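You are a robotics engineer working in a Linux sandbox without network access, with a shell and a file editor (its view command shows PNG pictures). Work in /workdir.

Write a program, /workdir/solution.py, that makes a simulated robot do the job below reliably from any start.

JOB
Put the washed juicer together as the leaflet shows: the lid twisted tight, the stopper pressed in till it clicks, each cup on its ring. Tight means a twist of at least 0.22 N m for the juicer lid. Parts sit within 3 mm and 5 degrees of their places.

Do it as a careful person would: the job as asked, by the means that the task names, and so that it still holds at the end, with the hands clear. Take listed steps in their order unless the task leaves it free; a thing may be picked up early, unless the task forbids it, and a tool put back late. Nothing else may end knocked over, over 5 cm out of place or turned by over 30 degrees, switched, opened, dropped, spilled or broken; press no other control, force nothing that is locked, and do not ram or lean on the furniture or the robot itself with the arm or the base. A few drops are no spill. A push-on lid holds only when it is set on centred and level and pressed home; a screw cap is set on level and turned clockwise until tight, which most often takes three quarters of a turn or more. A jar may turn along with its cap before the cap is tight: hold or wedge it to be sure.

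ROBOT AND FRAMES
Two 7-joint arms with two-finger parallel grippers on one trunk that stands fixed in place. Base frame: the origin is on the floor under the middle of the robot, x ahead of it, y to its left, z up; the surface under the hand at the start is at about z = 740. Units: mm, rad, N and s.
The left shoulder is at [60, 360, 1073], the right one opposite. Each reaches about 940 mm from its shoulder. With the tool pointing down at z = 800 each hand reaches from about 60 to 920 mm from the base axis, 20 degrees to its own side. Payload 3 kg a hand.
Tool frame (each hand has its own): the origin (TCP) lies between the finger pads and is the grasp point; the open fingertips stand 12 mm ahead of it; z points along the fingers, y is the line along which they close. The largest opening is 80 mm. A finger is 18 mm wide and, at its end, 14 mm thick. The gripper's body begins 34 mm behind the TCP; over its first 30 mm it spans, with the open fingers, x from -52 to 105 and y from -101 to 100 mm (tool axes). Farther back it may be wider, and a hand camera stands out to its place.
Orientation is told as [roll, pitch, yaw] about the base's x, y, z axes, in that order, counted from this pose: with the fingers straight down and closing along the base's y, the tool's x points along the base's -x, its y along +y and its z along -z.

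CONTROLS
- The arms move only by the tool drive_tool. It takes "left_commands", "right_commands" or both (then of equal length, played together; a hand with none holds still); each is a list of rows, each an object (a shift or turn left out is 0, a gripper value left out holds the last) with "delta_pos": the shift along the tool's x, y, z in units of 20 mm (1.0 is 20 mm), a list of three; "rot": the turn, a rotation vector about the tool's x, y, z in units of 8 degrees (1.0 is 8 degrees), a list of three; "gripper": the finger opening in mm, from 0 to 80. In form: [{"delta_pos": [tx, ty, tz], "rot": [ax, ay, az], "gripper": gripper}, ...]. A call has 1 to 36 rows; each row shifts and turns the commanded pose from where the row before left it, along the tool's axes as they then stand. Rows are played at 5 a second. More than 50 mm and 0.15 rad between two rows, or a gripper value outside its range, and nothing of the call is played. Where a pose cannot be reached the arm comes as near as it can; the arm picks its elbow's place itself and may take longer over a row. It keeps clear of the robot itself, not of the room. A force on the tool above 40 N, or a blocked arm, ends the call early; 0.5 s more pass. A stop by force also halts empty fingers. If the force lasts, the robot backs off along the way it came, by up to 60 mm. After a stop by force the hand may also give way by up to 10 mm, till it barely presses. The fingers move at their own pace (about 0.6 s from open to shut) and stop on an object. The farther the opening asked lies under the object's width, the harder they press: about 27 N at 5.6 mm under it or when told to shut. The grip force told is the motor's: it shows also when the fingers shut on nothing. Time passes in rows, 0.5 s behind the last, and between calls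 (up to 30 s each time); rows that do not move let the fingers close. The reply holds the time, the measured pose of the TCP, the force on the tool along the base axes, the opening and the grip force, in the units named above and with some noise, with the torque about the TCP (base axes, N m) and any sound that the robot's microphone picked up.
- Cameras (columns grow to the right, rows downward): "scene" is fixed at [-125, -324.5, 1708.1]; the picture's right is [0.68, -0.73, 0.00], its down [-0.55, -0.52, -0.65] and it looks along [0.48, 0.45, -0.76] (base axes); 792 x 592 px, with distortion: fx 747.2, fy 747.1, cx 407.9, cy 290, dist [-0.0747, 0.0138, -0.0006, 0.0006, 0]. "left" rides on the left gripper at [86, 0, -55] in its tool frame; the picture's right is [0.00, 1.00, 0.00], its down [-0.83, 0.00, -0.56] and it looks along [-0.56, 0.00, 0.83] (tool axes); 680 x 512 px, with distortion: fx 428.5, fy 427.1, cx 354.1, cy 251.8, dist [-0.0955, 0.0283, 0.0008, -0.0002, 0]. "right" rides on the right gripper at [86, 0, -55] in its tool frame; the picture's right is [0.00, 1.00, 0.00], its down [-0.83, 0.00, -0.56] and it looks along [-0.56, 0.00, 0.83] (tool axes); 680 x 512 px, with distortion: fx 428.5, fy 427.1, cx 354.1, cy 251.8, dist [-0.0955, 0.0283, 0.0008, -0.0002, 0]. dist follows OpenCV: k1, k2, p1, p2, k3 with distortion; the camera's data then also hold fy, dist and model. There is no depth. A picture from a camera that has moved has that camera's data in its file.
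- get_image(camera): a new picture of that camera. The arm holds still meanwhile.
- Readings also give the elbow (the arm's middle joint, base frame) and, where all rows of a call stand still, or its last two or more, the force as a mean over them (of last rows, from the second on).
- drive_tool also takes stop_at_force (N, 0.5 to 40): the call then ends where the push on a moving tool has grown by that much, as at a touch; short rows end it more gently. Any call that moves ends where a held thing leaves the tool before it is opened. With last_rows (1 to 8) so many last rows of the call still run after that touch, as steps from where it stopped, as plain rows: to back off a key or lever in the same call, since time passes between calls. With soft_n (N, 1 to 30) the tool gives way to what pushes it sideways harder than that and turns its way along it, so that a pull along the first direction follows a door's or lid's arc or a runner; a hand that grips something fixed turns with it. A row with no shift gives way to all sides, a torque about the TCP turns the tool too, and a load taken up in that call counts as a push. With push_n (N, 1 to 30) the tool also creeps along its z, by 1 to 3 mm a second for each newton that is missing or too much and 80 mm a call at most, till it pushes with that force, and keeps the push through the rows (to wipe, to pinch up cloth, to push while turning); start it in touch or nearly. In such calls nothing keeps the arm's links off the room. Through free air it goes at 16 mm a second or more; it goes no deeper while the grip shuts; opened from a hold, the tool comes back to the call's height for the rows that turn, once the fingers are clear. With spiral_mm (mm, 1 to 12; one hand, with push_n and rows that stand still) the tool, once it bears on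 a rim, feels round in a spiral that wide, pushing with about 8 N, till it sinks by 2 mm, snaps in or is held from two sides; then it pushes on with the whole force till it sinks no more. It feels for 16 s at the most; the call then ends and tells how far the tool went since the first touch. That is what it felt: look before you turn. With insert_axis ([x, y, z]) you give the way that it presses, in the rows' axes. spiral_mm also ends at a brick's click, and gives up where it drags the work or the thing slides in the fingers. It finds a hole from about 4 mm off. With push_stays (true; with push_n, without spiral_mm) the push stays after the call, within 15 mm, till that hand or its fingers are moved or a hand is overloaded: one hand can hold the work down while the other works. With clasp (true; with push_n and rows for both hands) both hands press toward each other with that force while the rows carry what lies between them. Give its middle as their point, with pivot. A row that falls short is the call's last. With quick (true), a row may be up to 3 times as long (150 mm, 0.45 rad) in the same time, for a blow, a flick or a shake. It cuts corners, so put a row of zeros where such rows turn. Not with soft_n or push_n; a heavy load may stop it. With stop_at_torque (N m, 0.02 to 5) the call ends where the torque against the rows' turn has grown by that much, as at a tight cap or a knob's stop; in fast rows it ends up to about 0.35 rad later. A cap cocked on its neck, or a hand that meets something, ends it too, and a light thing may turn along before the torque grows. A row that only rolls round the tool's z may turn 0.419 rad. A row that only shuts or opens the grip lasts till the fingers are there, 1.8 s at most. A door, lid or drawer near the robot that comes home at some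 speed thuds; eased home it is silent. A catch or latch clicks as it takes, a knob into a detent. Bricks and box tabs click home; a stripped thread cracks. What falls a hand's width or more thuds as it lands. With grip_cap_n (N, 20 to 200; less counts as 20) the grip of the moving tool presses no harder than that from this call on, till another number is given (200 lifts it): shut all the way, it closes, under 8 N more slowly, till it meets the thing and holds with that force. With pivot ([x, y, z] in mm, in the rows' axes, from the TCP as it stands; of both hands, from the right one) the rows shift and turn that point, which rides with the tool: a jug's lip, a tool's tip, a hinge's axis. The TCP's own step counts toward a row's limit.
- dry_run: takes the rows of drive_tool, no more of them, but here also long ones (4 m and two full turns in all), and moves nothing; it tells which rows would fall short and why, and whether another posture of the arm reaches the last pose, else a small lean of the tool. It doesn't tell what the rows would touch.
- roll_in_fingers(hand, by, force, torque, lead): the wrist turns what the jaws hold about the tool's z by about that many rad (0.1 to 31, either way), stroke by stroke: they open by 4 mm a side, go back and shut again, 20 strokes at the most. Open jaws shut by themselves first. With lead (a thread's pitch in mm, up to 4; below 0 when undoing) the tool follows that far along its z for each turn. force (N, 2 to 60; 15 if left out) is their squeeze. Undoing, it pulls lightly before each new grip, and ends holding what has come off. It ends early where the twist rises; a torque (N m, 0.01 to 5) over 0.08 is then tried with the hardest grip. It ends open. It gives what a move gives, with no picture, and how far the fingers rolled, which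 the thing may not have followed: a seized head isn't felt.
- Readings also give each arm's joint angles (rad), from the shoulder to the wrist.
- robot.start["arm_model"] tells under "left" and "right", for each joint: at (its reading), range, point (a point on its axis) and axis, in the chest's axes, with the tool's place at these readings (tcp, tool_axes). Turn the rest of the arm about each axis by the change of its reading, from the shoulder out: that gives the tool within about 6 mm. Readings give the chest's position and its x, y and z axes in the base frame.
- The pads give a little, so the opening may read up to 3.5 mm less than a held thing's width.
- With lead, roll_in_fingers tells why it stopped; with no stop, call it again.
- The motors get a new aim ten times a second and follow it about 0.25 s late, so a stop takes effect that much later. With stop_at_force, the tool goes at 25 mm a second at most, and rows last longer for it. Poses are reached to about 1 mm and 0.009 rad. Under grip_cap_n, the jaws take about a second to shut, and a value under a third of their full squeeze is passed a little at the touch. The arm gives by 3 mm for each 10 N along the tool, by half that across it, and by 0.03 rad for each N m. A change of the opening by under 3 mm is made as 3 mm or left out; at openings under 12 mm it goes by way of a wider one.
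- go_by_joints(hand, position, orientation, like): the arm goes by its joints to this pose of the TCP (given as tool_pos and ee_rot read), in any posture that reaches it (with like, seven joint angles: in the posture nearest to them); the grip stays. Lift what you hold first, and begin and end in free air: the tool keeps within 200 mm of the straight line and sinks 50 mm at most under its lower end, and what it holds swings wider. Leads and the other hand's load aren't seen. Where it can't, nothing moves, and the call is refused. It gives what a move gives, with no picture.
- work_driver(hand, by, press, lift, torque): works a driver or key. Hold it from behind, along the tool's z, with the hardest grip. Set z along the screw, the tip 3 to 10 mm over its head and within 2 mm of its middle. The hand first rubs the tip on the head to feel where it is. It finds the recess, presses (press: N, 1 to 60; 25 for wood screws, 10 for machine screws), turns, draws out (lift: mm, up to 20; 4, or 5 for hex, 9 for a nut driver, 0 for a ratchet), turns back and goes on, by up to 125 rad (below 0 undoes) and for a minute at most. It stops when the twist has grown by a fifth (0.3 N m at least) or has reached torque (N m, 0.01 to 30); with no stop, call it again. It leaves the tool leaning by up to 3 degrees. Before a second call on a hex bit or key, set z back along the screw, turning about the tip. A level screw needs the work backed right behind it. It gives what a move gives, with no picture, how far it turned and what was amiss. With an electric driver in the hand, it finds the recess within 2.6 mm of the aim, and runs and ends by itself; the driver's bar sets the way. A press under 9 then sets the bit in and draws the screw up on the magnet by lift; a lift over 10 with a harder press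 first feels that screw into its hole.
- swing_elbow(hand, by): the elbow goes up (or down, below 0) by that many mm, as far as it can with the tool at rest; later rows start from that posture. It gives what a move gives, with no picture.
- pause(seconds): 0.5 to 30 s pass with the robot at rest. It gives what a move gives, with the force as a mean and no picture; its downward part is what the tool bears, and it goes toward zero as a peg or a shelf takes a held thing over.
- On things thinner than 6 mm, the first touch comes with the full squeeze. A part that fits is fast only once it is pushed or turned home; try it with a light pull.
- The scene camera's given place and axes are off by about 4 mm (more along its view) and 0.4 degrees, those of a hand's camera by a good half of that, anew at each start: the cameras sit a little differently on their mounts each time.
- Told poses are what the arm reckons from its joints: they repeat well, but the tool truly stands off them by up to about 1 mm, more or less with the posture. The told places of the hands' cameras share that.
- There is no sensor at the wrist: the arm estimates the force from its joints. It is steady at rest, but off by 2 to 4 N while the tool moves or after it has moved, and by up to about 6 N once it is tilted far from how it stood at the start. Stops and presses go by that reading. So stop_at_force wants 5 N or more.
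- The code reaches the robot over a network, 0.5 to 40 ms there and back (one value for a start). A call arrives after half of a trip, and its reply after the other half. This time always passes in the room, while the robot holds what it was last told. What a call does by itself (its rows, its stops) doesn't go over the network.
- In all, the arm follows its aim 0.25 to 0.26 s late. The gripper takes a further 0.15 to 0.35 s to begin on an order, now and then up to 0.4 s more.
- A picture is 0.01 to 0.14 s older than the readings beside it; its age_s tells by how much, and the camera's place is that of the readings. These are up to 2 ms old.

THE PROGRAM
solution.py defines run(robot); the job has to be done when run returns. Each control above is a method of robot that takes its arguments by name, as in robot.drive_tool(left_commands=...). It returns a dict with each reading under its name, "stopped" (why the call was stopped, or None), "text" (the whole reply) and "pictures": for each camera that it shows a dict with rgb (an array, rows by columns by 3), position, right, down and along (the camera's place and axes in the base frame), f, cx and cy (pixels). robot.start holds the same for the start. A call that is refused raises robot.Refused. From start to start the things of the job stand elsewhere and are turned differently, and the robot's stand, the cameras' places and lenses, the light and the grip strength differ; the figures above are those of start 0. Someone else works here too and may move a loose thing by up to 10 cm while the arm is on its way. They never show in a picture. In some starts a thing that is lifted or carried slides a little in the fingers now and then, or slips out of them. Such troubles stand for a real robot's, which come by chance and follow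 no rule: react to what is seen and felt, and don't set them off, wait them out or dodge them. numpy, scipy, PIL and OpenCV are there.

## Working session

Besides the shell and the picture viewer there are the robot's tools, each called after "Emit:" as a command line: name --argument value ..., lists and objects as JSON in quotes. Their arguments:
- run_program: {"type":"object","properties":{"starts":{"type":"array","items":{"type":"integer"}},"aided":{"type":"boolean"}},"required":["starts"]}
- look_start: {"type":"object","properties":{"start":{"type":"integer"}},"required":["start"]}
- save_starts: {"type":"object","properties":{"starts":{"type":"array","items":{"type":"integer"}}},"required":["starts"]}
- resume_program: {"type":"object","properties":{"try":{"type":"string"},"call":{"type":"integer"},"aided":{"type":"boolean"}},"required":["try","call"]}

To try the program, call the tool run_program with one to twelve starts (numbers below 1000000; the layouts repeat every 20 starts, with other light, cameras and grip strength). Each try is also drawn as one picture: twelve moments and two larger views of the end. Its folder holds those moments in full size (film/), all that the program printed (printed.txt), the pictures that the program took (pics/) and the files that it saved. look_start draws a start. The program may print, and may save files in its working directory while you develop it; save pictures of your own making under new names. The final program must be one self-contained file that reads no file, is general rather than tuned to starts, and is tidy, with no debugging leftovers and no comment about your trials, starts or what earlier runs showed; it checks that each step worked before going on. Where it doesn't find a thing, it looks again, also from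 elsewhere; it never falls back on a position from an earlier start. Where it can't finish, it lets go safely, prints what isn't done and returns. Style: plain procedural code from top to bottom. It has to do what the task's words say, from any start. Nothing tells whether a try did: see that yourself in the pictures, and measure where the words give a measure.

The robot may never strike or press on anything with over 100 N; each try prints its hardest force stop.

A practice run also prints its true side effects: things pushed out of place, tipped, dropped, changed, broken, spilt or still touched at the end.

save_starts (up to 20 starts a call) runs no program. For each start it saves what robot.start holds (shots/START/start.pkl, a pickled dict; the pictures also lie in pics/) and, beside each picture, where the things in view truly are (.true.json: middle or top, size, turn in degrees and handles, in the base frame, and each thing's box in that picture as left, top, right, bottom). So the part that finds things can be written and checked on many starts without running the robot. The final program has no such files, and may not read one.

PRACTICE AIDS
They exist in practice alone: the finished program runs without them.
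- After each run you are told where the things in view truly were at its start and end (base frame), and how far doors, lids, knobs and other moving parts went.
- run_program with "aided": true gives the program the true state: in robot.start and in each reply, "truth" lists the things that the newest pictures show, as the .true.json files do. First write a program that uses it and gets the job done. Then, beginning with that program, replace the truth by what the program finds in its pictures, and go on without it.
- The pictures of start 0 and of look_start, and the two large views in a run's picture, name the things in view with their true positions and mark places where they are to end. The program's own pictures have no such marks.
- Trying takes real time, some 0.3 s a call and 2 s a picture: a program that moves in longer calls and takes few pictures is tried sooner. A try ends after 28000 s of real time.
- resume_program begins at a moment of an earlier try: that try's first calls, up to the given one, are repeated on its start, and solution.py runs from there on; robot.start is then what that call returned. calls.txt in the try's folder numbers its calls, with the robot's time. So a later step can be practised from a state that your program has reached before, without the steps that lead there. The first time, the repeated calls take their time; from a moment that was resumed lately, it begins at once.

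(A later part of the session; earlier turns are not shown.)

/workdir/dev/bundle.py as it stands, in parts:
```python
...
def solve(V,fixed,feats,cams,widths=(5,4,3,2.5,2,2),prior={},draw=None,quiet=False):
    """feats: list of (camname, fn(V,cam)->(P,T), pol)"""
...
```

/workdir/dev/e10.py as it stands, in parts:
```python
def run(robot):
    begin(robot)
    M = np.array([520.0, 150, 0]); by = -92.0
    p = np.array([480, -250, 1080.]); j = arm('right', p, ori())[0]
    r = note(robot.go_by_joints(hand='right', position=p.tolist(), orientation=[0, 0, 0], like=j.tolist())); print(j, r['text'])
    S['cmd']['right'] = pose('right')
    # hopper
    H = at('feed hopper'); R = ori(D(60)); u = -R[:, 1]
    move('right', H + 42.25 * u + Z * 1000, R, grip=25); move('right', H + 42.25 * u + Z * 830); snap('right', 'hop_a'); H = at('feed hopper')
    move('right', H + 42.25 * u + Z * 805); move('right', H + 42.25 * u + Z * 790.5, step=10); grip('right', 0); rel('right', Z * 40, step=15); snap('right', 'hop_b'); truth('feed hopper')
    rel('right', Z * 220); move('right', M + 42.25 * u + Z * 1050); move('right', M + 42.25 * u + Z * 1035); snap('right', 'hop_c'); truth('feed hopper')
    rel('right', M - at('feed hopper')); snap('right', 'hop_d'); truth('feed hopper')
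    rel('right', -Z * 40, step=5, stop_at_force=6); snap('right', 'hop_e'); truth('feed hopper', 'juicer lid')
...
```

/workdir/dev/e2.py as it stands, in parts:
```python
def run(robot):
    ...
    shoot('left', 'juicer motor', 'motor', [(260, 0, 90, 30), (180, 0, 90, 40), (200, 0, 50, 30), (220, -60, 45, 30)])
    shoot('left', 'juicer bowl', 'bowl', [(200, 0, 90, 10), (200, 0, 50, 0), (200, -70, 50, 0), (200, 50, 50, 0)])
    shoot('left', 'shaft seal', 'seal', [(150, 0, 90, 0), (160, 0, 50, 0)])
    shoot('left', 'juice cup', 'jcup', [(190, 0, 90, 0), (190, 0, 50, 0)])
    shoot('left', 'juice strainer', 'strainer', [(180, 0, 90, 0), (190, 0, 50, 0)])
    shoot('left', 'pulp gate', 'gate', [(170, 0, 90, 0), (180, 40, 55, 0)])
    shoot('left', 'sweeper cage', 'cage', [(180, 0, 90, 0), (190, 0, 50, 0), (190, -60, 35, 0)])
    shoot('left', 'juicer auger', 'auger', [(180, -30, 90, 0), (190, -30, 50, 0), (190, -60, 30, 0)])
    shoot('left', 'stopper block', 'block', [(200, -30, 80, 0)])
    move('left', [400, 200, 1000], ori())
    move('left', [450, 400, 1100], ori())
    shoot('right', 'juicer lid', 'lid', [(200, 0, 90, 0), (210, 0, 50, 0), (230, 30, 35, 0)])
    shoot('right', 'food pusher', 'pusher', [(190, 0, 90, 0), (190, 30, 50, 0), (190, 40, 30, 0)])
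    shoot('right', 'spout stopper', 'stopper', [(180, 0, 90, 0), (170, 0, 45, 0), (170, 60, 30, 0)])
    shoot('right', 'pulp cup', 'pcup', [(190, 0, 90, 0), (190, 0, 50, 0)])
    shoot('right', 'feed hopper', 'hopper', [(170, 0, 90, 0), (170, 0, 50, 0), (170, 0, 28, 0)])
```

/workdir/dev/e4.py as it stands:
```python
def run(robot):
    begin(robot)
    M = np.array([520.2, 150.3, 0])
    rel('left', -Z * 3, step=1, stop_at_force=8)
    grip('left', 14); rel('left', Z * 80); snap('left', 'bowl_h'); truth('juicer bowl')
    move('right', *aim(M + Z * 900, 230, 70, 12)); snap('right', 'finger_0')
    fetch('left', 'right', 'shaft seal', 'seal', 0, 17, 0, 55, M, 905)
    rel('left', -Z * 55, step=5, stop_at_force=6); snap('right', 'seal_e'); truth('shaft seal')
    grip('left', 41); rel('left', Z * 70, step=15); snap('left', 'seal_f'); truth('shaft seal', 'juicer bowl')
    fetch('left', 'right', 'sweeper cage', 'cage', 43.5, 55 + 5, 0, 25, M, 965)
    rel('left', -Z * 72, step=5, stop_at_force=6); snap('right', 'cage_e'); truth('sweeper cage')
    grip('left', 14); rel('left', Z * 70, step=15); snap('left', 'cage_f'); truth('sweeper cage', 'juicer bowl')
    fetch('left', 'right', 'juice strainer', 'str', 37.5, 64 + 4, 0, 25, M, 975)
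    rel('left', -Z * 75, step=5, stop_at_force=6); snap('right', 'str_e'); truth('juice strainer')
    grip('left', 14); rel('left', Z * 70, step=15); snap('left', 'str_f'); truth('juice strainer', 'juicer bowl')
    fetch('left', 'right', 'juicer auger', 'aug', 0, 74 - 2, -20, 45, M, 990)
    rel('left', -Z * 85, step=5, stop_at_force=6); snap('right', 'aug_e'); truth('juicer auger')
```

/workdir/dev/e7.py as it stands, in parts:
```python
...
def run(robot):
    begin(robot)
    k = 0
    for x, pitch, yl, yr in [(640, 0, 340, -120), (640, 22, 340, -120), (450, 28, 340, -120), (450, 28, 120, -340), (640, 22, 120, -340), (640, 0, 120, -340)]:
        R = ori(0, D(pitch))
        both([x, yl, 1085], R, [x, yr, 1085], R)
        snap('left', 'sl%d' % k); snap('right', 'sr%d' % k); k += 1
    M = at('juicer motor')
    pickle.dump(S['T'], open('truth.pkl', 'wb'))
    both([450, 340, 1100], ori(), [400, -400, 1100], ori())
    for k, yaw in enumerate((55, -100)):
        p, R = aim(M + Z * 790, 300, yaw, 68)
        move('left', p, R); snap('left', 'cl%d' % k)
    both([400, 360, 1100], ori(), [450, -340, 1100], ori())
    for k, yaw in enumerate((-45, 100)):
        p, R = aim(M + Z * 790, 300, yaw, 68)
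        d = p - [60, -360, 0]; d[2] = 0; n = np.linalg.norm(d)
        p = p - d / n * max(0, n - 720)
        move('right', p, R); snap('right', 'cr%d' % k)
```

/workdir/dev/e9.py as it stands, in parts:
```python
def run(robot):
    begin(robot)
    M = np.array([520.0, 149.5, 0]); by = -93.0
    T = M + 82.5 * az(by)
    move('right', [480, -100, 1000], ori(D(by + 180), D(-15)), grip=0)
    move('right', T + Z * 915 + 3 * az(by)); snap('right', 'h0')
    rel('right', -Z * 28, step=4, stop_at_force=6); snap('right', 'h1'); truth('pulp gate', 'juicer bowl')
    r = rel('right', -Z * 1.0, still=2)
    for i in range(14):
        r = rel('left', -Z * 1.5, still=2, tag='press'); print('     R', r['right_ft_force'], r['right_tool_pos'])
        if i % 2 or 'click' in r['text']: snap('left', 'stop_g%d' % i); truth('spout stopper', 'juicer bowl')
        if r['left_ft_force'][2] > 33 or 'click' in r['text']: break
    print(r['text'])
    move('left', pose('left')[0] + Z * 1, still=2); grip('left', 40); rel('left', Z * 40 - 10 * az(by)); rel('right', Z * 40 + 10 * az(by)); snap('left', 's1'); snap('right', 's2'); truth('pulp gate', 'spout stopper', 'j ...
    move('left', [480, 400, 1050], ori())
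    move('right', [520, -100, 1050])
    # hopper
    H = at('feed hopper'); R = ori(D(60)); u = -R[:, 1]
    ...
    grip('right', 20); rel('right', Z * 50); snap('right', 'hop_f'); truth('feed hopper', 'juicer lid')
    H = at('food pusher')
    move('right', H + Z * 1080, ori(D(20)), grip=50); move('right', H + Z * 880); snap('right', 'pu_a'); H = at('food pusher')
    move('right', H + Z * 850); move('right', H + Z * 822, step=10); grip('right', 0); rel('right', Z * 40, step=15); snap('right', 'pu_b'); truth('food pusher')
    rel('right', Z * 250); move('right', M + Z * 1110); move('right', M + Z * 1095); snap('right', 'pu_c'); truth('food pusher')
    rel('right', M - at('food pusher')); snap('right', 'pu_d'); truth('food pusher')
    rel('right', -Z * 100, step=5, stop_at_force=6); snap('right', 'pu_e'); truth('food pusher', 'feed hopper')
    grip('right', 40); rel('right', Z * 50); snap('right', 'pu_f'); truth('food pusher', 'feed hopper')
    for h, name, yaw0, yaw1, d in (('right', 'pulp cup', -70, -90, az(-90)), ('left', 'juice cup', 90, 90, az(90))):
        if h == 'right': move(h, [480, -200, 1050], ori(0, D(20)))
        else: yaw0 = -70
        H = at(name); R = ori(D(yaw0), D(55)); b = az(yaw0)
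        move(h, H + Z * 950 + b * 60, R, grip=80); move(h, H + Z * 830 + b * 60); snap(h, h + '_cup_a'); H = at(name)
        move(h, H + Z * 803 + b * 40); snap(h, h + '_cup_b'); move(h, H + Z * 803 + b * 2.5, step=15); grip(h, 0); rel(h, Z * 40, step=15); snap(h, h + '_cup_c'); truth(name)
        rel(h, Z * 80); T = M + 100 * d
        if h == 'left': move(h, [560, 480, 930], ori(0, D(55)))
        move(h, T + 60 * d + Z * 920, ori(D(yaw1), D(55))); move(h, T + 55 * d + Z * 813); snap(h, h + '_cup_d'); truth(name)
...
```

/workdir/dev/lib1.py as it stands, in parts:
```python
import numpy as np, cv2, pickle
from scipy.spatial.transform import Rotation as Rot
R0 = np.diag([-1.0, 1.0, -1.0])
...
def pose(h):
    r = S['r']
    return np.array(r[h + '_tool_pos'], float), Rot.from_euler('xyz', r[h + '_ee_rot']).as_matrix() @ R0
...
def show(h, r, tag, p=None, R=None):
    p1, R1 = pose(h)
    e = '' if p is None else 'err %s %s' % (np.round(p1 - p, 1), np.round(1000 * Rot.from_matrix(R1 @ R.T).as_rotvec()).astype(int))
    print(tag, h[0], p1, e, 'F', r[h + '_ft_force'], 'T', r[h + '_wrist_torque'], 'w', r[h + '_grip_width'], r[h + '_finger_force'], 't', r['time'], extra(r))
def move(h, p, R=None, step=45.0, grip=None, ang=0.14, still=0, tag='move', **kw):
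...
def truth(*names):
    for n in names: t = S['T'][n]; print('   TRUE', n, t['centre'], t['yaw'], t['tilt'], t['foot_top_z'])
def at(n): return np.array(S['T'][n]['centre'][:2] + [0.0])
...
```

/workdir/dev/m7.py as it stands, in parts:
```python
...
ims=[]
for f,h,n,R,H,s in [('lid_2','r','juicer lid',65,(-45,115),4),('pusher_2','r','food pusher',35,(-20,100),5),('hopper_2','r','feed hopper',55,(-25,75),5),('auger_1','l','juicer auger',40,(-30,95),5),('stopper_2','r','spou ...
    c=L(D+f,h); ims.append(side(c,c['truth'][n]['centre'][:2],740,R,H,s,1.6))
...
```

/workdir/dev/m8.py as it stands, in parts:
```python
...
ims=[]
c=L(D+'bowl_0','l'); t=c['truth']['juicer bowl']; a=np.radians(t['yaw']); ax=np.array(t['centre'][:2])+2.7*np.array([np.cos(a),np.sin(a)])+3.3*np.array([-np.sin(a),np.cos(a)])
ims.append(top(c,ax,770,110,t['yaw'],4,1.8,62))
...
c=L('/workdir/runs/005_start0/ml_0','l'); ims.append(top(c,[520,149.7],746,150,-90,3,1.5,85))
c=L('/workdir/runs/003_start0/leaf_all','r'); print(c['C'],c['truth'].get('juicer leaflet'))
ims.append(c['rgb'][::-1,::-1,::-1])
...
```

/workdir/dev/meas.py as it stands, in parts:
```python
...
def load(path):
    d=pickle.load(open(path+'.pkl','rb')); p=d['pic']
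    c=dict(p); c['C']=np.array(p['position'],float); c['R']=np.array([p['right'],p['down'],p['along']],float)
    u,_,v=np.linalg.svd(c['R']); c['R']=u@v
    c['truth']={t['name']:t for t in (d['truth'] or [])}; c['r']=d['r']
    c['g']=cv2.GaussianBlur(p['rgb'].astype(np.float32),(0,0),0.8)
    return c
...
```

View /workdir/pics/a.png

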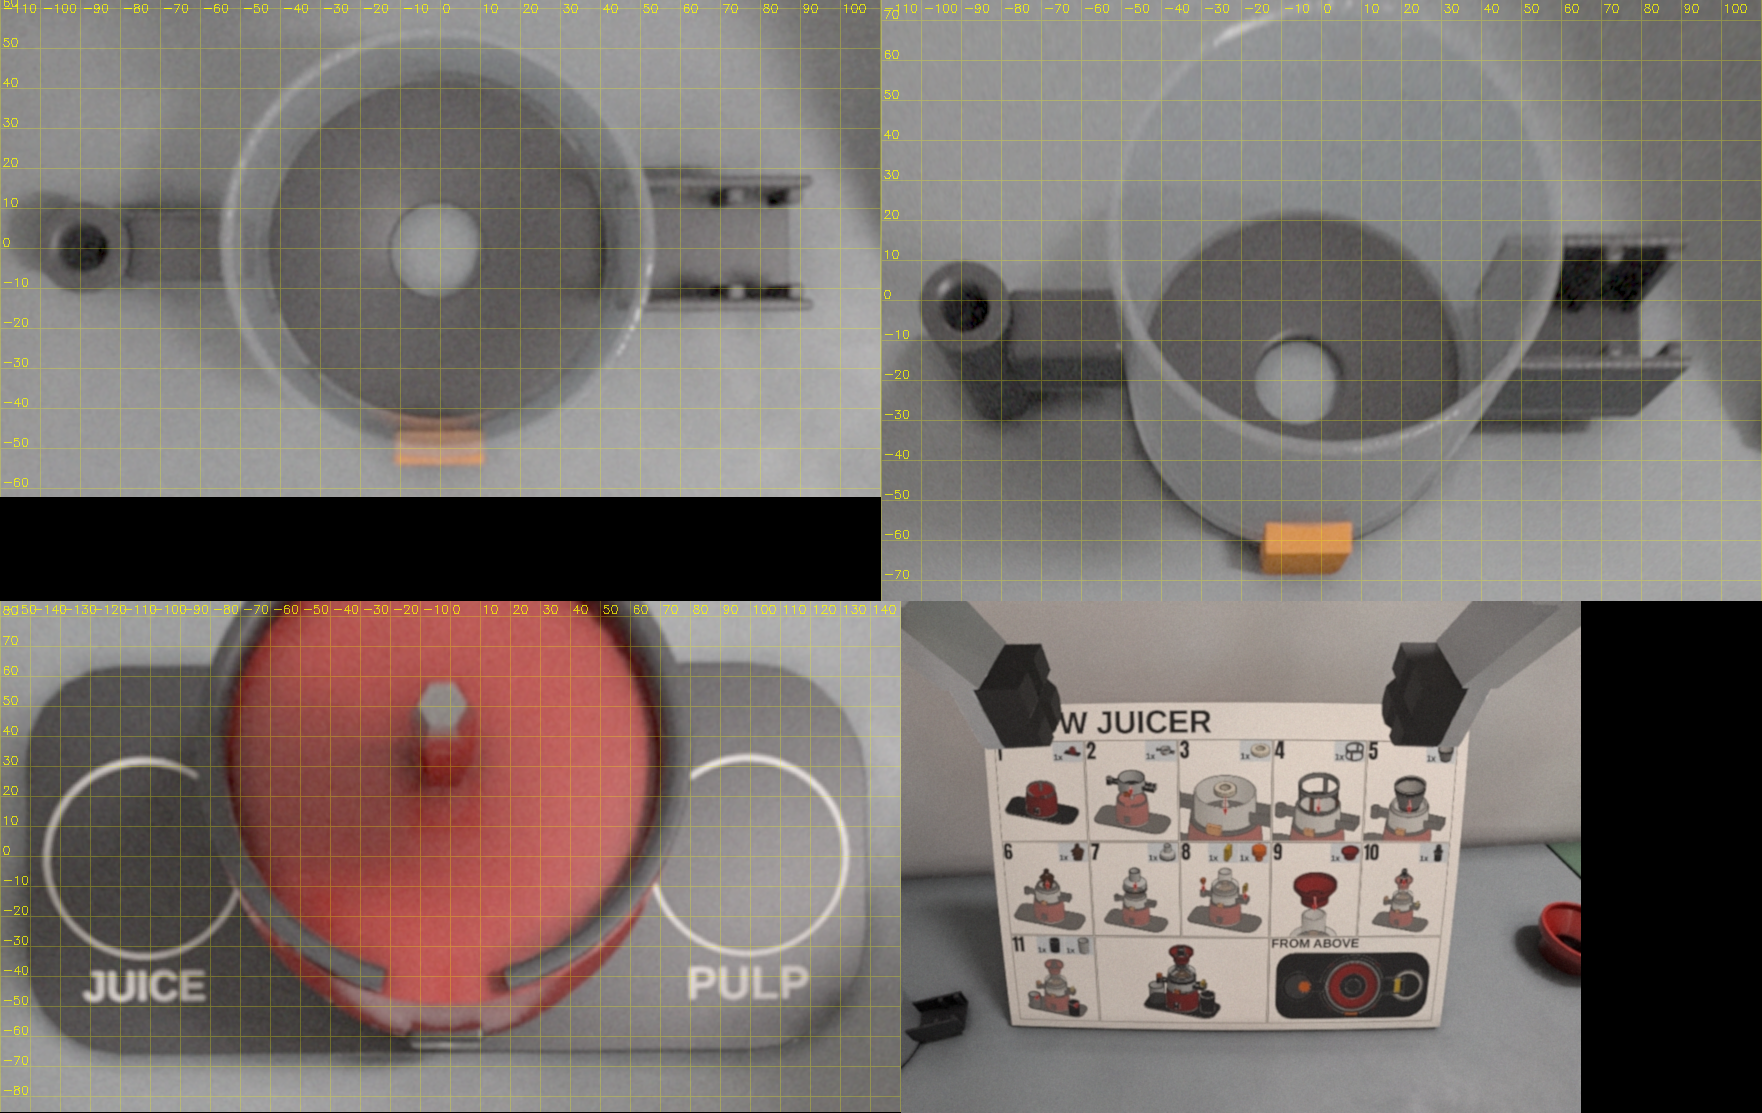

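```bash
mkdir -p /workdir/src && cd /workdir/src && cat > a_head.py <<'E'
"""Puts the slow juicer together in the order of its leaflet.

Lengths are in mm and angles in rad. The place of a thing is a 4 x 4 matrix with its origin in the
middle of the thing's foot. The pose of a hand is [x, y, z, roll, pitch, yaw], as the robot reads it.
"""
import cv2
import numpy as np
from scipy.spatial.transform import Rotation

TABLE = 740.0
HANDS = ('left', 'right')
UP = np.array([0.0, 0.0, 1.0])
DEG = np.pi / 180
TOOL_DOWN = np.diag([-1.0, 1.0, -1.0])

where = {}      # name: place in the base frame, for each thing that is not in a hand
held = {}       # hand: (name, place in the tool frame)
mount = {}      # camera: correction of its place
state = {}      # the robot, its last readings, the work area and the parts on the motor so far
rng = np.random.default_rng(0)


class Trouble(Exception):
    """A step did not work out."""


# ---------------------------------------------------------------- geometry

def unit(v):
    return v / np.maximum(np.linalg.norm(v, axis=-1, keepdims=True), 1e-9)


def heading(angle):
    return np.array([np.cos(angle), np.sin(angle), 0.0])


def wrap(angle, period=2 * np.pi):
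    return (angle + period / 2) % period - period / 2


def frame(position, rotation=np.eye(3)):
    place = np.eye(4)
    place[:3, :3], place[:3, 3] = rotation, position
    return place


def upright(position, yaw=0.0):
    return frame(position, Rotation.from_rotvec(yaw * UP).as_matrix())


def yaw_of(place):
    return np.arctan2(place[1, 0], place[0, 0])


def tilt_of(place):
    return np.arccos(np.clip(place[2, 2], -1, 1))


def carry(place, points):
    return points @ place[:3, :3].T + place[:3, 3]


def local(place, points):
    return (points - place[:3, 3]) @ place[:3, :3]


def shifted(twist, pivot):
    """The motion that turns by twist[3:] about the pivot and shifts by twist[:3]."""
    turn = Rotation.from_rotvec(twist[3:]).as_matrix()
    return frame(pivot - turn @ pivot + twist[:3], turn)


def tool_axes(poses):
    return Rotation.from_euler('xyz', np.asarray(poses)[..., 3:]).as_matrix() @ TOOL_DOWN


def tool_frame(pose):
    return frame(pose[:3], tool_axes(pose))


E
cat > b_shapes.py <<'E'
# ---------------------------------------------------------------- shapes of the things

def tube(z0, z1, r0, r1=None, wall=99.0, x=0.0, clear=False):
    """An upright round solid with the radius r0 at the height z0 and r1 at z1."""
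    return dict(z=(z0, z1), low=(r0,), high=(r1 or r0,), wall=wall, x=x, clear=clear)


def block(z0, z1, low, high=None):
    """A solid between two rectangles, each given as (x0, x1, y0, y1)."""
    return dict(z=(z0, z1), low=low, high=high or low, clear=False)


def ring(r, z, x=0.0, y=0.0, arc=(0, 360)):
    """Points along a level circle, each with its tangent."""
    count = int(max(r, 12) * (arc[1] - arc[0]) * DEG / 3)
    a = (arc[0] + (np.arange(count) + 0.5) * (arc[1] - arc[0]) / count) * DEG
    return np.stack([x + r * np.cos(a), y + r * np.sin(a), z + 0 * a, -np.sin(a), np.cos(a), 0 * a], 1)


def line(a, b, step=2.5):
    """Points along a straight edge, each with its tangent."""
    a, b = np.array(a, float), np.array(b, float)
    length = np.linalg.norm(b - a)
    along = np.linspace(1.5, length - 1.5, max(3, int(length / step)))[:, None]
    return np.hstack([a + along * unit(b - a), 0 * along + unit(b - a)])


def outline(z, x0, x1, y0, y1, step=2.5):
    corners = [(x0, y0, z), (x1, y0, z), (x1, y1, z), (x0, y1, z)]
    return np.vstack([line(corners[i - 1], corners[i], step) for i in range(4)])


def posts(z0, z1, x0, x1, y0, y1):
    return np.vstack([line((x, y, z0), (x, y, z1)) for x in (x0, x1) for y in (y0, y1)])


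def shape(solids, marks, paint, edges=(), flanks=(), period=None):
    """Marks are the level edges that show from above. Flanks are cones, (r0, z0, r1, z1, x), whose
    outline depends on the viewpoint. The period is the turn after which the thing looks the same."""
    skin = []
    for solid in solids:
        z0, z1 = solid['z']
        for t in np.linspace(0, 1, int((z1 - z0) / 9) + 2):
            size = (1 - t) * np.array(solid['low']) + t * np.array(solid['high'])
            z = z0 + t * (z1 - z0)
            skin.append(ring(size[0], z, solid['x'])[::2] if len(size) == 1 else outline(z, *size, step=7))
    skin = np.vstack(skin)[:, :3]
    middle = (skin.min(0) + skin.max(0)) / 2
    return dict(solids=solids, marks=np.vstack(marks), edges=np.vstack([*marks, *edges]), flanks=flanks,
                paint=[(colour, np.vstack(points)[:, :3]) for colour, *points in paint], period=period,
                skin=skin, middle=middle, reach=np.linalg.norm(skin - middle, axis=1).max(),
                radius=np.hypot(skin[:, 0], skin[:, 1]).max(), height=skin[:, 2].max())


def cup(clear, paint):
    return shape([tube(0, 76, 26.5, 29.5, 2.5, clear=clear), tube(0, 3, 26.5, clear=clear)],
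                 [ring(29.5, 76), ring(27, 76)], paint, [ring(26.5, 0)], [(26.5, 0, 29.5, 76, 0)])


SHAPES = {
    'motor': shape(
        [block(0, 6, (-140, 140, -65, 65)), tube(6, 95, 60, 57), tube(95, 102, 56, wall=4.8), tube(95, 126, 7, 5)],
        [ring(r, 6, x) for r in (31.6, 33.4) for x in (-100, 100)]
        + [ring(r, 102, arc=(-70, 250)) for r in (51.2, 56)],
        [('red', ring(25, 95), ring(40, 95)),
         ('light', *[line((x - 18, y, 6), (x + 18, y, 6)) for x in (-100, 100) for y in (-45, -41)])],
        [line((-105, y, 6), (105, y, 6), 6) for y in (-65, 65)] + [line((x, -30, 6), (x, 30, 6)) for x in (-140, 140)],
        period=2 * np.pi),
    'leaflet': shape(
        [block(0, 265, (-210, 210, -96, 96), (-210, 210, 52, 56))],
        [line((-210, -96, 1), (210, -96, 1), 5)],
        [('white', line((-207, -93, 5), (207, -93, 5), 5)), ('plain', outline(0, -235, 235, -112, -104, 10))],
        [line((x, -96, 1), (x, 52, 265), 5) for x in (-210, 210)], period=2 * np.pi),
    'block': shape(
        [block(0, 18, (-20, 20, -20, 20))], [outline(18, -20, 20, -20, 20), ring(6.5, 18)],
        [('tan', ring(14, 18))], [outline(0, -20, 20, -20, 20), posts(0, 18, -20, 20, -20, 20)], period=np.pi / 2),
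    'hopper': shape(
        [tube(0, 16, 28, wall=3), tube(16, 37, 28, 44, 5), tube(37, 45, 44, wall=3.5)],
        [ring(44, 45), ring(40.5, 45)], [('red', ring(42, 45), ring(33, 29))],
        [ring(44, 37), ring(40.5, 37), ring(28, 0)], [(28, 0, 28, 16, 0), (44, 37, 44, 45, 0)]),
    'bowl': shape(
        [tube(0, 50, 49.5, wall=2.5, clear=True), tube(0, 3, 47, wall=36), tube(0, 29.5, 11, x=-90),
         block(10, 22, (-82, -49, -8, 8)), block(0, 14, (-11, 11, -56, -49)), block(8, 12, (49, 92, -16, 16)),
         block(12, 30, (48, 93, -16.5, -14.5)), block(12, 30, (48, 93, 14.5, 16.5))],
        [ring(49.5, 50), ring(47, 50), ring(47, 3), ring(11, 3), ring(11, 29.5, -90), ring(6, 29.5, -90),
         outline(14, -11, 11, -56, -49.5), *[line((50, y, 30), (93, y, 30)) for y in (-16.5, 16.5)]],
        [('orange', outline(14, -9, 9, -55, -51.5)), ('dark', ring(30, 3), ring(8, 29.5, -90))],
        [line((-79, y, 22), (-52, y, 22)) for y in (-8, 8)] + [line((50, y, 30), (93, y, 30)) for y in (-14.5, 14.5)],
        [(11, 0, 11, 29.5, -90), (49.5, 0, 49.5, 50, 0)], period=2 * np.pi),
    'seal': shape(
        [tube(0, 12, 17.5, wall=9)], [ring(17.5, 12), ring(8.5, 12)], [('white', ring(13, 12))],
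        [ring(17.5, 0), ring(8.5, 0)], [(17.5, 0, 17.5, 12, 0)]),
    'gate': shape(
        [block(0, 32, (-5, 5, -13.5, 13.5))], [outline(32, -5, 5, -13.5, 13.5, 1.5)],
        [('yellow', outline(32, -2, 2, -10.5, 10.5))],
        [outline(0, -5, 5, -13.5, 13.5, 1.5), posts(0, 32, -5, 5, -13.5, 13.5)], period=np.pi),
    'stopper': shape(
        [tube(0, 11, 6), tube(11, 24, 11)], [ring(11, 24)], [('orange', ring(7, 24))],
        [ring(11, 11), ring(6, 0)], [(11, 11, 11, 24, 0), (6, 0, 6, 11, 0)]),
    'auger': shape(
        [tube(0, 30, 19.5, 27), tube(30, 48, 28), tube(48, 58, 27, 20), tube(58, 74, 11)],
        [ring(11, 74)], [('brown', ring(6, 74), ring(17, 58))],
        [ring(11, 58), ring(19.5, 0)], [(11, 58, 11, 74, 0)]),
    'cage': shape(
        [tube(0, 6, 44, wall=3), tube(6, 44, 44, wall=3, clear=True), tube(44, 55, 45.5, wall=4)],
        [ring(45.5, 55), ring(41.5, 55), ring(44, 6), ring(41, 6)], [('light', ring(43.5, 55))],
        [ring(45.5, 44), ring(41.5, 44), ring(44, 0), ring(41, 0)]),
    'strainer': shape(
        [tube(0, 9, 24.5, wall=6.2), tube(9, 51, 24.5, 37.5, 2), tube(51, 63.5, 39.5, wall=3.5)],
        [ring(39.5, 63.5), ring(36, 63.5)], [('dark', ring(37.7, 63.5))],
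        [ring(39.5, 51), ring(36, 51), ring(24.5, 0), ring(18.3, 0)],
        [(24.5, 9, 37.5, 51, 0), (39.5, 51, 39.5, 63.5, 0)]),
    'lid': shape(
        [tube(0, 12.5, 53.5, wall=3), tube(12.5, 31, 52, wall=2.5, clear=True),
         tube(31, 50, 52, 24.5, 5, clear=True), tube(50, 95, 24.5, wall=4, clear=True)],
        [ring(24.5, 95), ring(20.5, 95), ring(53.5, 12.5)], [('plain', ring(35, 43))],
        [ring(53.5, 0), ring(52, 31), ring(24.5, 50)], [(24.5, 50, 24.5, 95, 0)]),
    'pulp cup': cup(False, [('dark', ring(28, 76), ring(10, 60))]),
    'pusher': shape(
        [tube(0, 43, 19), tube(43, 50, 19, 25), tube(50, 53, 25), tube(53, 88, 13.5)],
        [ring(13, 88), ring(25, 53)], [('dark', ring(7, 88), ring(20, 53))],
        [ring(19, 0), ring(13.5, 53)], [(13.5, 53, 13.5, 86, 0), (19, 0, 19, 43, 0)]),
    'juice cup': cup(True, [('plain', ring(28, 76))]),
    'finger': shape(
        [block(-12, 12, (-9, 9, 0, 16), (-9, 9, 0, 14)), block(-36, -12, (-11, 11, 2, 30), (-10, 10, 0, 18))],
        [outline(12, -9, 9, 0, 14)], []),
}


def gap(name, points, opaque=False):
    """Signed distance from points, given in the thing's own frame, to its solids."""
    x, y, z = points[..., 0], points[..., 1], points[..., 2]
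    nearest = np.full(x.shape, np.inf)
    for solid in SHAPES[name]['solids']:
        if opaque and solid['clear']:
            continue
        z0, z1 = solid['z']
        t = np.clip((z - z0) / (z1 - z0), 0, 1)
        size = [a + t * (b - a) for a, b in zip(solid['low'], solid['high'])]
        if len(size) == 1:
            beyond = np.hypot(x - solid['x'], y) - size[0]
            apart = [np.maximum(beyond, -beyond - solid['wall'])]
        else:
            apart = [np.maximum(size[0] - x, x - size[1]), np.maximum(size[2] - y, y - size[3])]
        apart.append(np.maximum(z0 - z, z - z1))
        outside = np.sqrt(sum(np.maximum(d, 0) ** 2 for d in apart))
        nearest = np.minimum(nearest, outside + np.minimum(np.maximum.reduce(apart), 0))
    return nearest


E
cat > c_vision.py <<'E'
# ---------------------------------------------------------------- pictures

LENS = frame([86, 0, -55], np.array([[0, 1, 0], [-0.8273, 0, -0.5618], [-0.5618, 0, 0.8273]]).T)
SECTORS = 8
COLOURS = ('red', 'orange', 'yellow', 'brown', 'tan', 'white', 'light', 'dark', 'plain')


def colour_maps(rgb, grey):
    """One map for each of COLOURS; grey is the brightness of the table."""
    hue, sat, value = cv2.split(cv2.cvtColor(rgb, cv2.COLOR_RGB2HSV))
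    hue, value = (hue + 60) % 360 - 60, value / grey
    maps = dict(red=(abs(hue) < 12) & (sat > 0.45), orange=(abs(hue - 26) < 12) & (sat > 0.6),
                yellow=(abs(hue - 51) < 11) & (sat > 0.5), brown=(abs(hue - 22) < 12) & (sat > 0.35) & (value < 1.2),
                tan=(abs(hue - 33) < 10) & (abs(sat - 0.45) < 0.2), white=(sat < 0.3) & (value > 1.2),
                light=(sat < 0.3) & (value > 0.95), dark=value < 0.7, plain=(sat < 0.35) & (abs(value - 0.9) < 0.4))
    return np.stack([maps[colour] for colour in COLOURS])


def find_edges(rgb):
    """Edge points to a fraction of a pixel and, for each sector of direction, a map of the nearest one."""
    dx, dy = cv2.Sobel(rgb, cv2.CV_32F, 1, 0), cv2.Sobel(rgb, cv2.CV_32F, 0, 1)
    xx, yy, xy = (dx * dx).mean(2), (dy * dy).mean(2), (dx * dy).mean(2)
    angle = 0.5 * np.arctan2(2 * xy, xx - yy)
    size = np.sqrt((xx + yy + np.hypot(xx - yy, 2 * xy)) / 2)
    noise = max(np.median(size), 2.0)
    slopes = [(8 * size * f(angle)).astype(np.int16) for f in (np.cos, np.sin)]
    rows, cols = np.nonzero(cv2.Canny(*slopes, 8 * 2.5 * noise, 8 * 5 * noise, L2gradient=True))
    points, angle = np.stack([cols, rows], 1).astype(np.float32), angle[rows, cols]
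    normal = np.stack([np.cos(angle), np.sin(angle)], 1)
    a, b, c = [map_coordinates(size, (points + k * normal).T[::-1], order=1, mode='nearest') for k in (-1, 0, 1)]
    points += normal * np.clip(0.5 * (a - c) / np.minimum(a - 2 * b + c, -1e-3), -0.7, 0.7)[:, None]
    nearest = np.zeros((SECTORS, *size.shape), np.uint16)
    for sector in range(SECTORS):
        chosen = np.nonzero(abs(wrap(angle - sector * np.pi / SECTORS, np.pi)) < 20 * DEG)[0]
        if len(chosen):
            others = np.ones(size.shape, np.uint8)
            others[rows[chosen], cols[chosen]] = 0
            labels = cv2.distanceTransformWithLabels(others, cv2.DIST_L2, 5, labelType=cv2.DIST_LABEL_PIXEL)[1]
            nearest[sector] = chosen[labels - 1]
    return np.vstack([points, [[-99, -99]]]).astype(np.float32), nearest


def make_view(picture, hand, tool, opening):
    lens = np.array([[picture['f'], 0, picture['cx']], [0, picture['fy'], picture['cy']], [0, 0, 1]])
    maps = cv2.initUndistortRectifyMap(lens, np.array(picture['dist']), None, lens, picture['rgb'].shape[1::-1], cv2.CV_32F)
    rgb = cv2.GaussianBlur(cv2.remap(picture['rgb'].astype(np.float32), *maps, cv2.INTER_CUBIC, None, cv2.BORDER_REPLICATE), (0, 0), 0.8)
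    points, nearest = find_edges(rgb)
    greys = state.setdefault('greys', {}).setdefault(hand, [])
    greys.append(np.median(rgb[:350].max(2)))
    fingers = [('finger', tool @ upright([0, side * opening / 2, 0], (1 - side) * np.pi / 2)) for side in (1, -1)]
    return dict(hand=hand, tool=tool, lens=lens, size=np.array(rgb.shape[1::-1]), points=points, nearest=nearest,
                colours=colour_maps(np.maximum(rgb, 0), np.median(greys)), fingers=fingers)


def camera_of(view):
    return view['tool'] @ LENS @ mount.get(view['hand'], np.eye(4))


def project(view, points):
    """The pixels of points in the base frame, and their depths."""
    seen = local(camera_of(view), points) @ view['lens'].T
    return seen[..., :2] / np.maximum(seen[..., 2:], 1e-3), seen[..., 2]


def in_picture(view, pixels):
    return ((pixels > 3) & (pixels < view['size'] - 4)).all(-1)


def cell(view, pixels):
    """Row and column of the pixels."""
    index = np.clip(pixels + 0.5, 0, view['size'] - 1).astype(np.intp)
    return index[..., 1], index[..., 0]


def sector_of(normals):
    return np.round(np.arctan2(normals[..., 1], normals[..., 0]) * SECTORS / np.pi).astype(np.intp) % SECTORS


def normals_of(view, points, tangents):
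    along = unit(project(view, points + 0.1 * tangents)[0] - project(view, points)[0])
    return along[..., ::-1] * [-1, 1]


def in_sight(view, points, scene):
    """Which points lie in the picture with nothing of the scene, a list of (name, place), before them."""
    eye = camera_of(view)[:3, 3]
    free = in_picture(view, project(view, points)[0])
    rays, length = unit(eye - points), np.linalg.norm(eye - points, axis=1)
    for name, place in scene + view['fingers']:
        middle, reach = carry(place, SHAPES[name]['middle']), SHAPES[name]['reach']
        closest = ((middle - points) * rays).sum(1)
        chord = np.sqrt(np.maximum(reach ** 2 - ((middle - points) ** 2).sum(1) + closest ** 2, 0))
        first, last = np.maximum(closest - chord, 1.5), np.minimum(closest + chord, length)
        hit = np.nonzero(free & (last > first))[0]
        if len(hit):
            steps = first[hit, None] + (last - first)[hit, None] * np.linspace(0, 1, 64) ** 1.3
            path = local(place, points[hit, None] + steps[..., None] * rays[hit, None])
            free[hit] = gap(name, path.astype(np.float32), True).min(1) > (1.0 if name == 'finger' else -0.3)
    return free


def edges_from(eye, name, place):
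    """The edges of a thing as seen from the eye: points and tangents in the base frame."""
    eye = local(place, eye)
    edges = [SHAPES[name]['edges']]
    for r0, z0, r1, z1, x in SHAPES[name]['flanks']:
        cosine = (r0 + (r1 - r0) / (z1 - z0) * (eye[2] - z0)) / max(np.hypot(eye[0] - x, eye[1]), 1e-6)
        for side in (1, -1) if abs(cosine) < 0.9 else ():
            out = heading(np.arctan2(eye[1], eye[0] - x) + side * np.arccos(cosine))
            edges.append(line(r0 * out + [x, 0, z0], r1 * out + [x, 0, z1]))
    edges = np.vstack(edges)
    return carry(place, edges[:, :3]), edges[:, 3:] @ place[:3, :3].T


def pixel_rates(view, points, pivot):
    """How the pixels of points change with each of the six parts of a twist about the pivot."""
    moves = [0.1 * axis + 0 * points for axis in np.eye(3)] + [np.cross(1e-3 * axis, points - pivot) for axis in np.eye(3)]
    rates = np.stack([project(view, points + move)[0] - project(view, points)[0] for move in moves], -1)
    return rates / np.repeat([0.1, 1e-3], 3)


def expected(view, group, others, pivot):
    """What the view should show of a group of things: its edges and its coloured points."""
    eye = camera_of(view)[:3, 3]
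    points, tangents = map(np.vstack, zip(*[edges_from(eye, *thing) for thing in group]))
    paint = [(COLOURS.index(colour), carry(place, spots)) for name, place in group for colour, spots in SHAPES[name]['paint']]
    colours = np.concatenate([np.full(len(spots), colour) for colour, spots in paint])
    spots = np.vstack([spots for _, spots in paint])
    free = in_sight(view, np.vstack([points, spots]), group + others)
    edge_free, spot_free = free[:len(points)], free[len(points):]
    points, spots = points[edge_free], spots[spot_free]
    pixels, depth = project(view, points)
    normals = normals_of(view, points, tangents[edge_free])
    return dict(view=view, pixels=pixels, normals=normals, sectors=sector_of(normals), rates=pixel_rates(view, points, pivot),
                slack=np.hypot(0.8, 0.25 * view['lens'][0, 0] / depth), colours=colours[spot_free],
                spots=project(view, spots)[0], spot_rates=pixel_rates(view, spots, pivot))


def misses(model, twists):
    """For each twist: the way from each expected edge point to the nearest edge, across it and in all."""
    view = model['view']
    pixels = model['pixels'] + np.tensordot(twists, model['rates'], (1, 2))
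    way = view['points'][view['nearest'][(model['sectors'], *cell(view, pixels))]] - pixels
    across = (way * model['normals']).sum(-1)
    return across, np.maximum(abs(across), np.linalg.norm(way, axis=-1) - 1.0)


def freedom(shift, turn, axes=np.eye(3)):
    """Twists, as columns, that are one standard deviation of a place along and about the given axes."""
    spread = np.kron(np.eye(2), axes) * np.concatenate([shift, np.array(turn) * DEG])
    return spread[:, spread.any(0)]


def fit(views, group, others, spread, pivot=None, starts=120):
    """Moves a group of things as one body, within the spread, till its edges lie on those of the views.
    Gives the motion, the shares of its edges and colours that the views bear out, and the edges' count."""
    pivot = group[0][1][:3, 3] if pivot is None else pivot
    motion, best, size = np.eye(4), np.zeros(spread.shape[1]), spread.shape[1]
    for scatter, widths in ((1.2, (4, 3, 2, 1.5, 1, 1)), (0.25, (2, 1.5, 1, 1, 1))):
        moved = [(name, motion @ place) for name, place in group]
        models = [expected(view, moved, others, carry(motion, pivot)) for view in views]
        models = [model for model in models if len(model['pixels']) > 5]
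        count = sum(len(model['pixels']) for model in models)
        if not models:
            return dict(motion=motion, edges=0.0, colour=0.0, count=0, models=[])
        weight = min(0.5, 8 / count ** 0.5)
        tries = scatter * rng.standard_normal((starts if scatter > 1 else starts // 4, size))
        tries[0] = 0
        for width in widths:
            normal, pull = np.eye(size), -(best + tries)
            for model in models:
                rates = np.einsum('ni,nij->nj', model['normals'], model['rates']) @ spread
                across, apart = misses(model, tries @ spread.T)
                slack = width * model['slack']
                trust = weight * np.exp(-0.5 * (apart / slack) ** 2) / model['slack'] ** 2
                normal = normal + (trust @ (rates[:, :, None] * rates[:, None]).reshape(len(rates), -1)).reshape(-1, size, size)
                pull = pull + (trust * across) @ rates
            tries = tries + np.linalg.solve(normal, pull[..., None])[..., 0]
        twists = tries @ spread.T
        edges = sum(np.exp(-0.5 * (misses(m, twists)[1] / m['slack']) ** 2).sum(1) for m in models)
        colour = sum(m['view']['colours'][(m['colours'], *cell(m['view'], m['spots'] + np.tensordot(twists, m['spot_rates'], (1, 2))))].sum(1)
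                     for m in models)
        k = np.argmax(weight * (edges + 0.3 * colour) - 0.5 * ((best + tries) ** 2).sum(1))
        best, motion = best + tries[k], shifted(twists[k], carry(motion, pivot)) @ motion
    spots = sum(len(model['spots']) for model in models)
    return dict(motion=motion, edges=edges[k] / count, colour=(colour[k] + 0.5) / (spots + 1), count=count,
                models=models, twist=twists[k])


E
sed -i 's/^from scipy.spatial.transform import Rotation/from scipy.ndimage import map_coordinates\nfrom scipy.spatial.transform import Rotation/' a_head.py
cat > ../dev/vt.py <<'E'
import sys, glob, pickle, time, os
import numpy as np, cv2
exec(''.join(open(f).read() for f in sorted(glob.glob('/workdir/src/[a-d]_*.py'))), globals())
FULL={'motor':'juicer motor','leaflet':'juicer leaflet','block':'stopper block','hopper':'feed hopper','bowl':'juicer bowl','seal':'shaft seal','gate':'pulp gate','stopper':'spout stopper','auger':'juicer auger','cage':'sweeper cage','strainer':'juice strainer','lid':'juicer lid','pulp cup':'pulp cup','pusher':'food pusher','juice cup':'juice cup'}
def true_place(n,t):
    T=upright([t['centre'][0],t['centre'][1],t['foot_top_z'][0]],t['yaw']*DEG)
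    if n=='bowl': T[:3,3]=carry(T,np.array([2.7,3.3,0]))
    return T
def truths(T):
    if isinstance(T,list): T={t['name']:t for t in T}
    return {n:true_place(n,T[f]) for n,f in FULL.items() if f in T}
def loadview(path,hand=None,told=False):
    d=pickle.load(open(path+'.pkl','rb')); p=d['pic']; r=d['r'] or {}
    C=np.array(p['position'],float); R=np.array([p['right'],p['down'],p['along']],float); u,_,v=np.linalg.svd(R); cam=frame(C,(u@v).T)
    if hand is None:
        hand=min(HANDS,key=lambda h:np.linalg.norm(np.array(r[h+'_tool_pos'])-C))
    if hand+'_tool_pos' in r and not told: tool=tool_frame(np.array(list(r[hand+'_tool_pos'])+list(r[hand+'_ee_rot'])))
    else: tool=cam@np.linalg.inv(LENS)
    v=make_view(p,hand,tool,r.get(hand+'_grip_width',80)); v['pic']=p; v['truth']=truths(d['truth'] or []); v['name']=path.split('/')[-1]; v['told']=cam; v['r']=r
    return v
def undist(v):
    p=v['pic']; return cv2.undistort(p['rgb'],v['lens'],np.array(p['dist']))
def draw(v,group,others=[],size=460,edges=True,gain=0.7,full=False):
    m=expected(v,group,others,np.zeros(3)); im=(255*(undist(v)/255.)**gain).astype(np.uint8)[:,:,::-1]
    pts=m['pixels']
    if len(pts)==0 or full: lo=np.zeros(2,int); hi=v['size']
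    else: lo=np.maximum(pts.min(0)-14,0).astype(int); hi=np.minimum(pts.max(0)+14,v['size']).astype(int)
    k=size/max(hi-lo)
    im=cv2.resize(im[lo[1]:hi[1],lo[0]:hi[0]],None,fx=k,fy=k,interpolation=cv2.INTER_CUBIC)
    if edges:
        for p in ((v['points']-lo+.5)*k).astype(int):
            if 0<=p[0]<im.shape[1] and 0<=p[1]<im.shape[0]: im[p[1],p[0]]=(255,255,0)
    if len(pts):
        ap=misses(m,np.zeros((1,6)))[1][0]/m['slack']
        for p,a in zip((pts-lo+.5)*k-.5,ap): cv2.circle(im,(int(p[0]*8),int(p[1]*8)),9,(0,255,0) if a<1.2 else (255,0,255),-1,cv2.LINE_AA,3)
    im=im[::-1,::-1].copy(); cv2.putText(im,v['name'],(3,14),0,0.5,(0,255,255),1)
    return im
def sheet(ims,name='a',W=1900):
    rows=[];cur=[];w=0
    for i in ims:
        if w+i.shape[1]>W and cur: rows.append(cur);cur=[];w=0
        cur.append(i);w+=i.shape[1]
    rows.append(cur)
    W=max(sum(i.shape[1] for i in r) for r in rows)
    out=np.zeros((sum(max(i.shape[0] for i in r) for r in rows),W,3),np.uint8);y=0
    for r in rows:
        x=0
        for i in r: out[y:y+i.shape[0],x:x+i.shape[1]]=i;x+=i.shape[1]
        y+=max(i.shape[0] for i in r)
    cv2.imwrite('/workdir/pics/'+name+'.png',out)
def mount0():
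    m=pickle.load(open('/workdir/dev/mount0.pkl','rb'))
    for h in HANDS:
        a=np.array([m[h[0]+str(i)] for i in range(6)]); mount[h]=frame(a[:3],Rotation.from_rotvec(-a[3:]/1000).as_matrix())
E
cd ../dev; cat > t1.py <<'E'
from vt import *
mount0()
D='/workdir/runs/004_start0/'
ims=[]
for f,h,n in [('bowl_1','left','bowl'),('bowl_2','left','bowl'),('lid_1','right','lid'),('lid_2','right','lid'),('pusher_1','right','pusher'),('hopper_2','right','hopper'),('auger_1','left','auger'),('pcup_1','right','pulp cup'),('jcup_0','left','juice cup'),('strainer_1','left','strainer'),('cage_1','left','cage'),('motor_2','left','motor')]:
    t=time.time(); v=loadview(D+f,h); t1=time.time(); T=v['truth']; P=T[n]; oth=[(k,T[k]) for k in T if k!=n]
    r=fit([v],[(n,P)],oth,freedom([2,2,.5],[0,0,2 if SHAPES[n]['period'] else 0]))
    Q=r['motion']@P
    print(f,len(v['points']),np.round(Q[:3,3]-P[:3,3],1),'%.2f %.2f %d'%(r['edges'],r['colour'],r['count']),'%.2f %.2f'%(t1-t,time.time()-t1))
    ims.append(draw(v,[(n,Q)],oth,560))
sheet(ims)
E
python t1.py
```

```text
bowl_1 8682 [-0.6  0.8 -0.6] 0.49 0.80 530 0.17 0.10
bowl_2 11851 [-0.1  2.1 -0.1] 0.50 0.35 540 0.14 0.08
lid_1 14959 [-0.8  1.5  0.8] 0.47 0.98 445 0.14 0.06
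lid_2 16777 [-1.   1.2  0.3] 0.37 0.97 450 0.14 0.06
pusher_1 10386 [-1.   1.  -0.4] 0.51 0.99 153 0.14 0.03
hopper_2 7203 [-3.6  1.2  1.3] 0.68 0.86 305 0.10 0.03
auger_1 13334 [-1.   1.1 -0.4] 0.66 0.89 66 0.10 0.01
pcup_1 7561 [-1.4  0.6  0.9] 0.82 0.99 203 0.13 0.03
jcup_0 7311 [-0.5  1.3  0.2] 0.18 0.99 232 0.12 0.03
strainer_1 11967 [-0.8  0.6  0.1] 0.55 0.99 300 0.13 0.06
cage_1 10623 [-0.3  0.5 -0.3] 0.59 0.84 513 0.12 0.06
motor_2 19708 [-0.9  1.   0.3] 0.64 0.91 539 0.14 0.08
```

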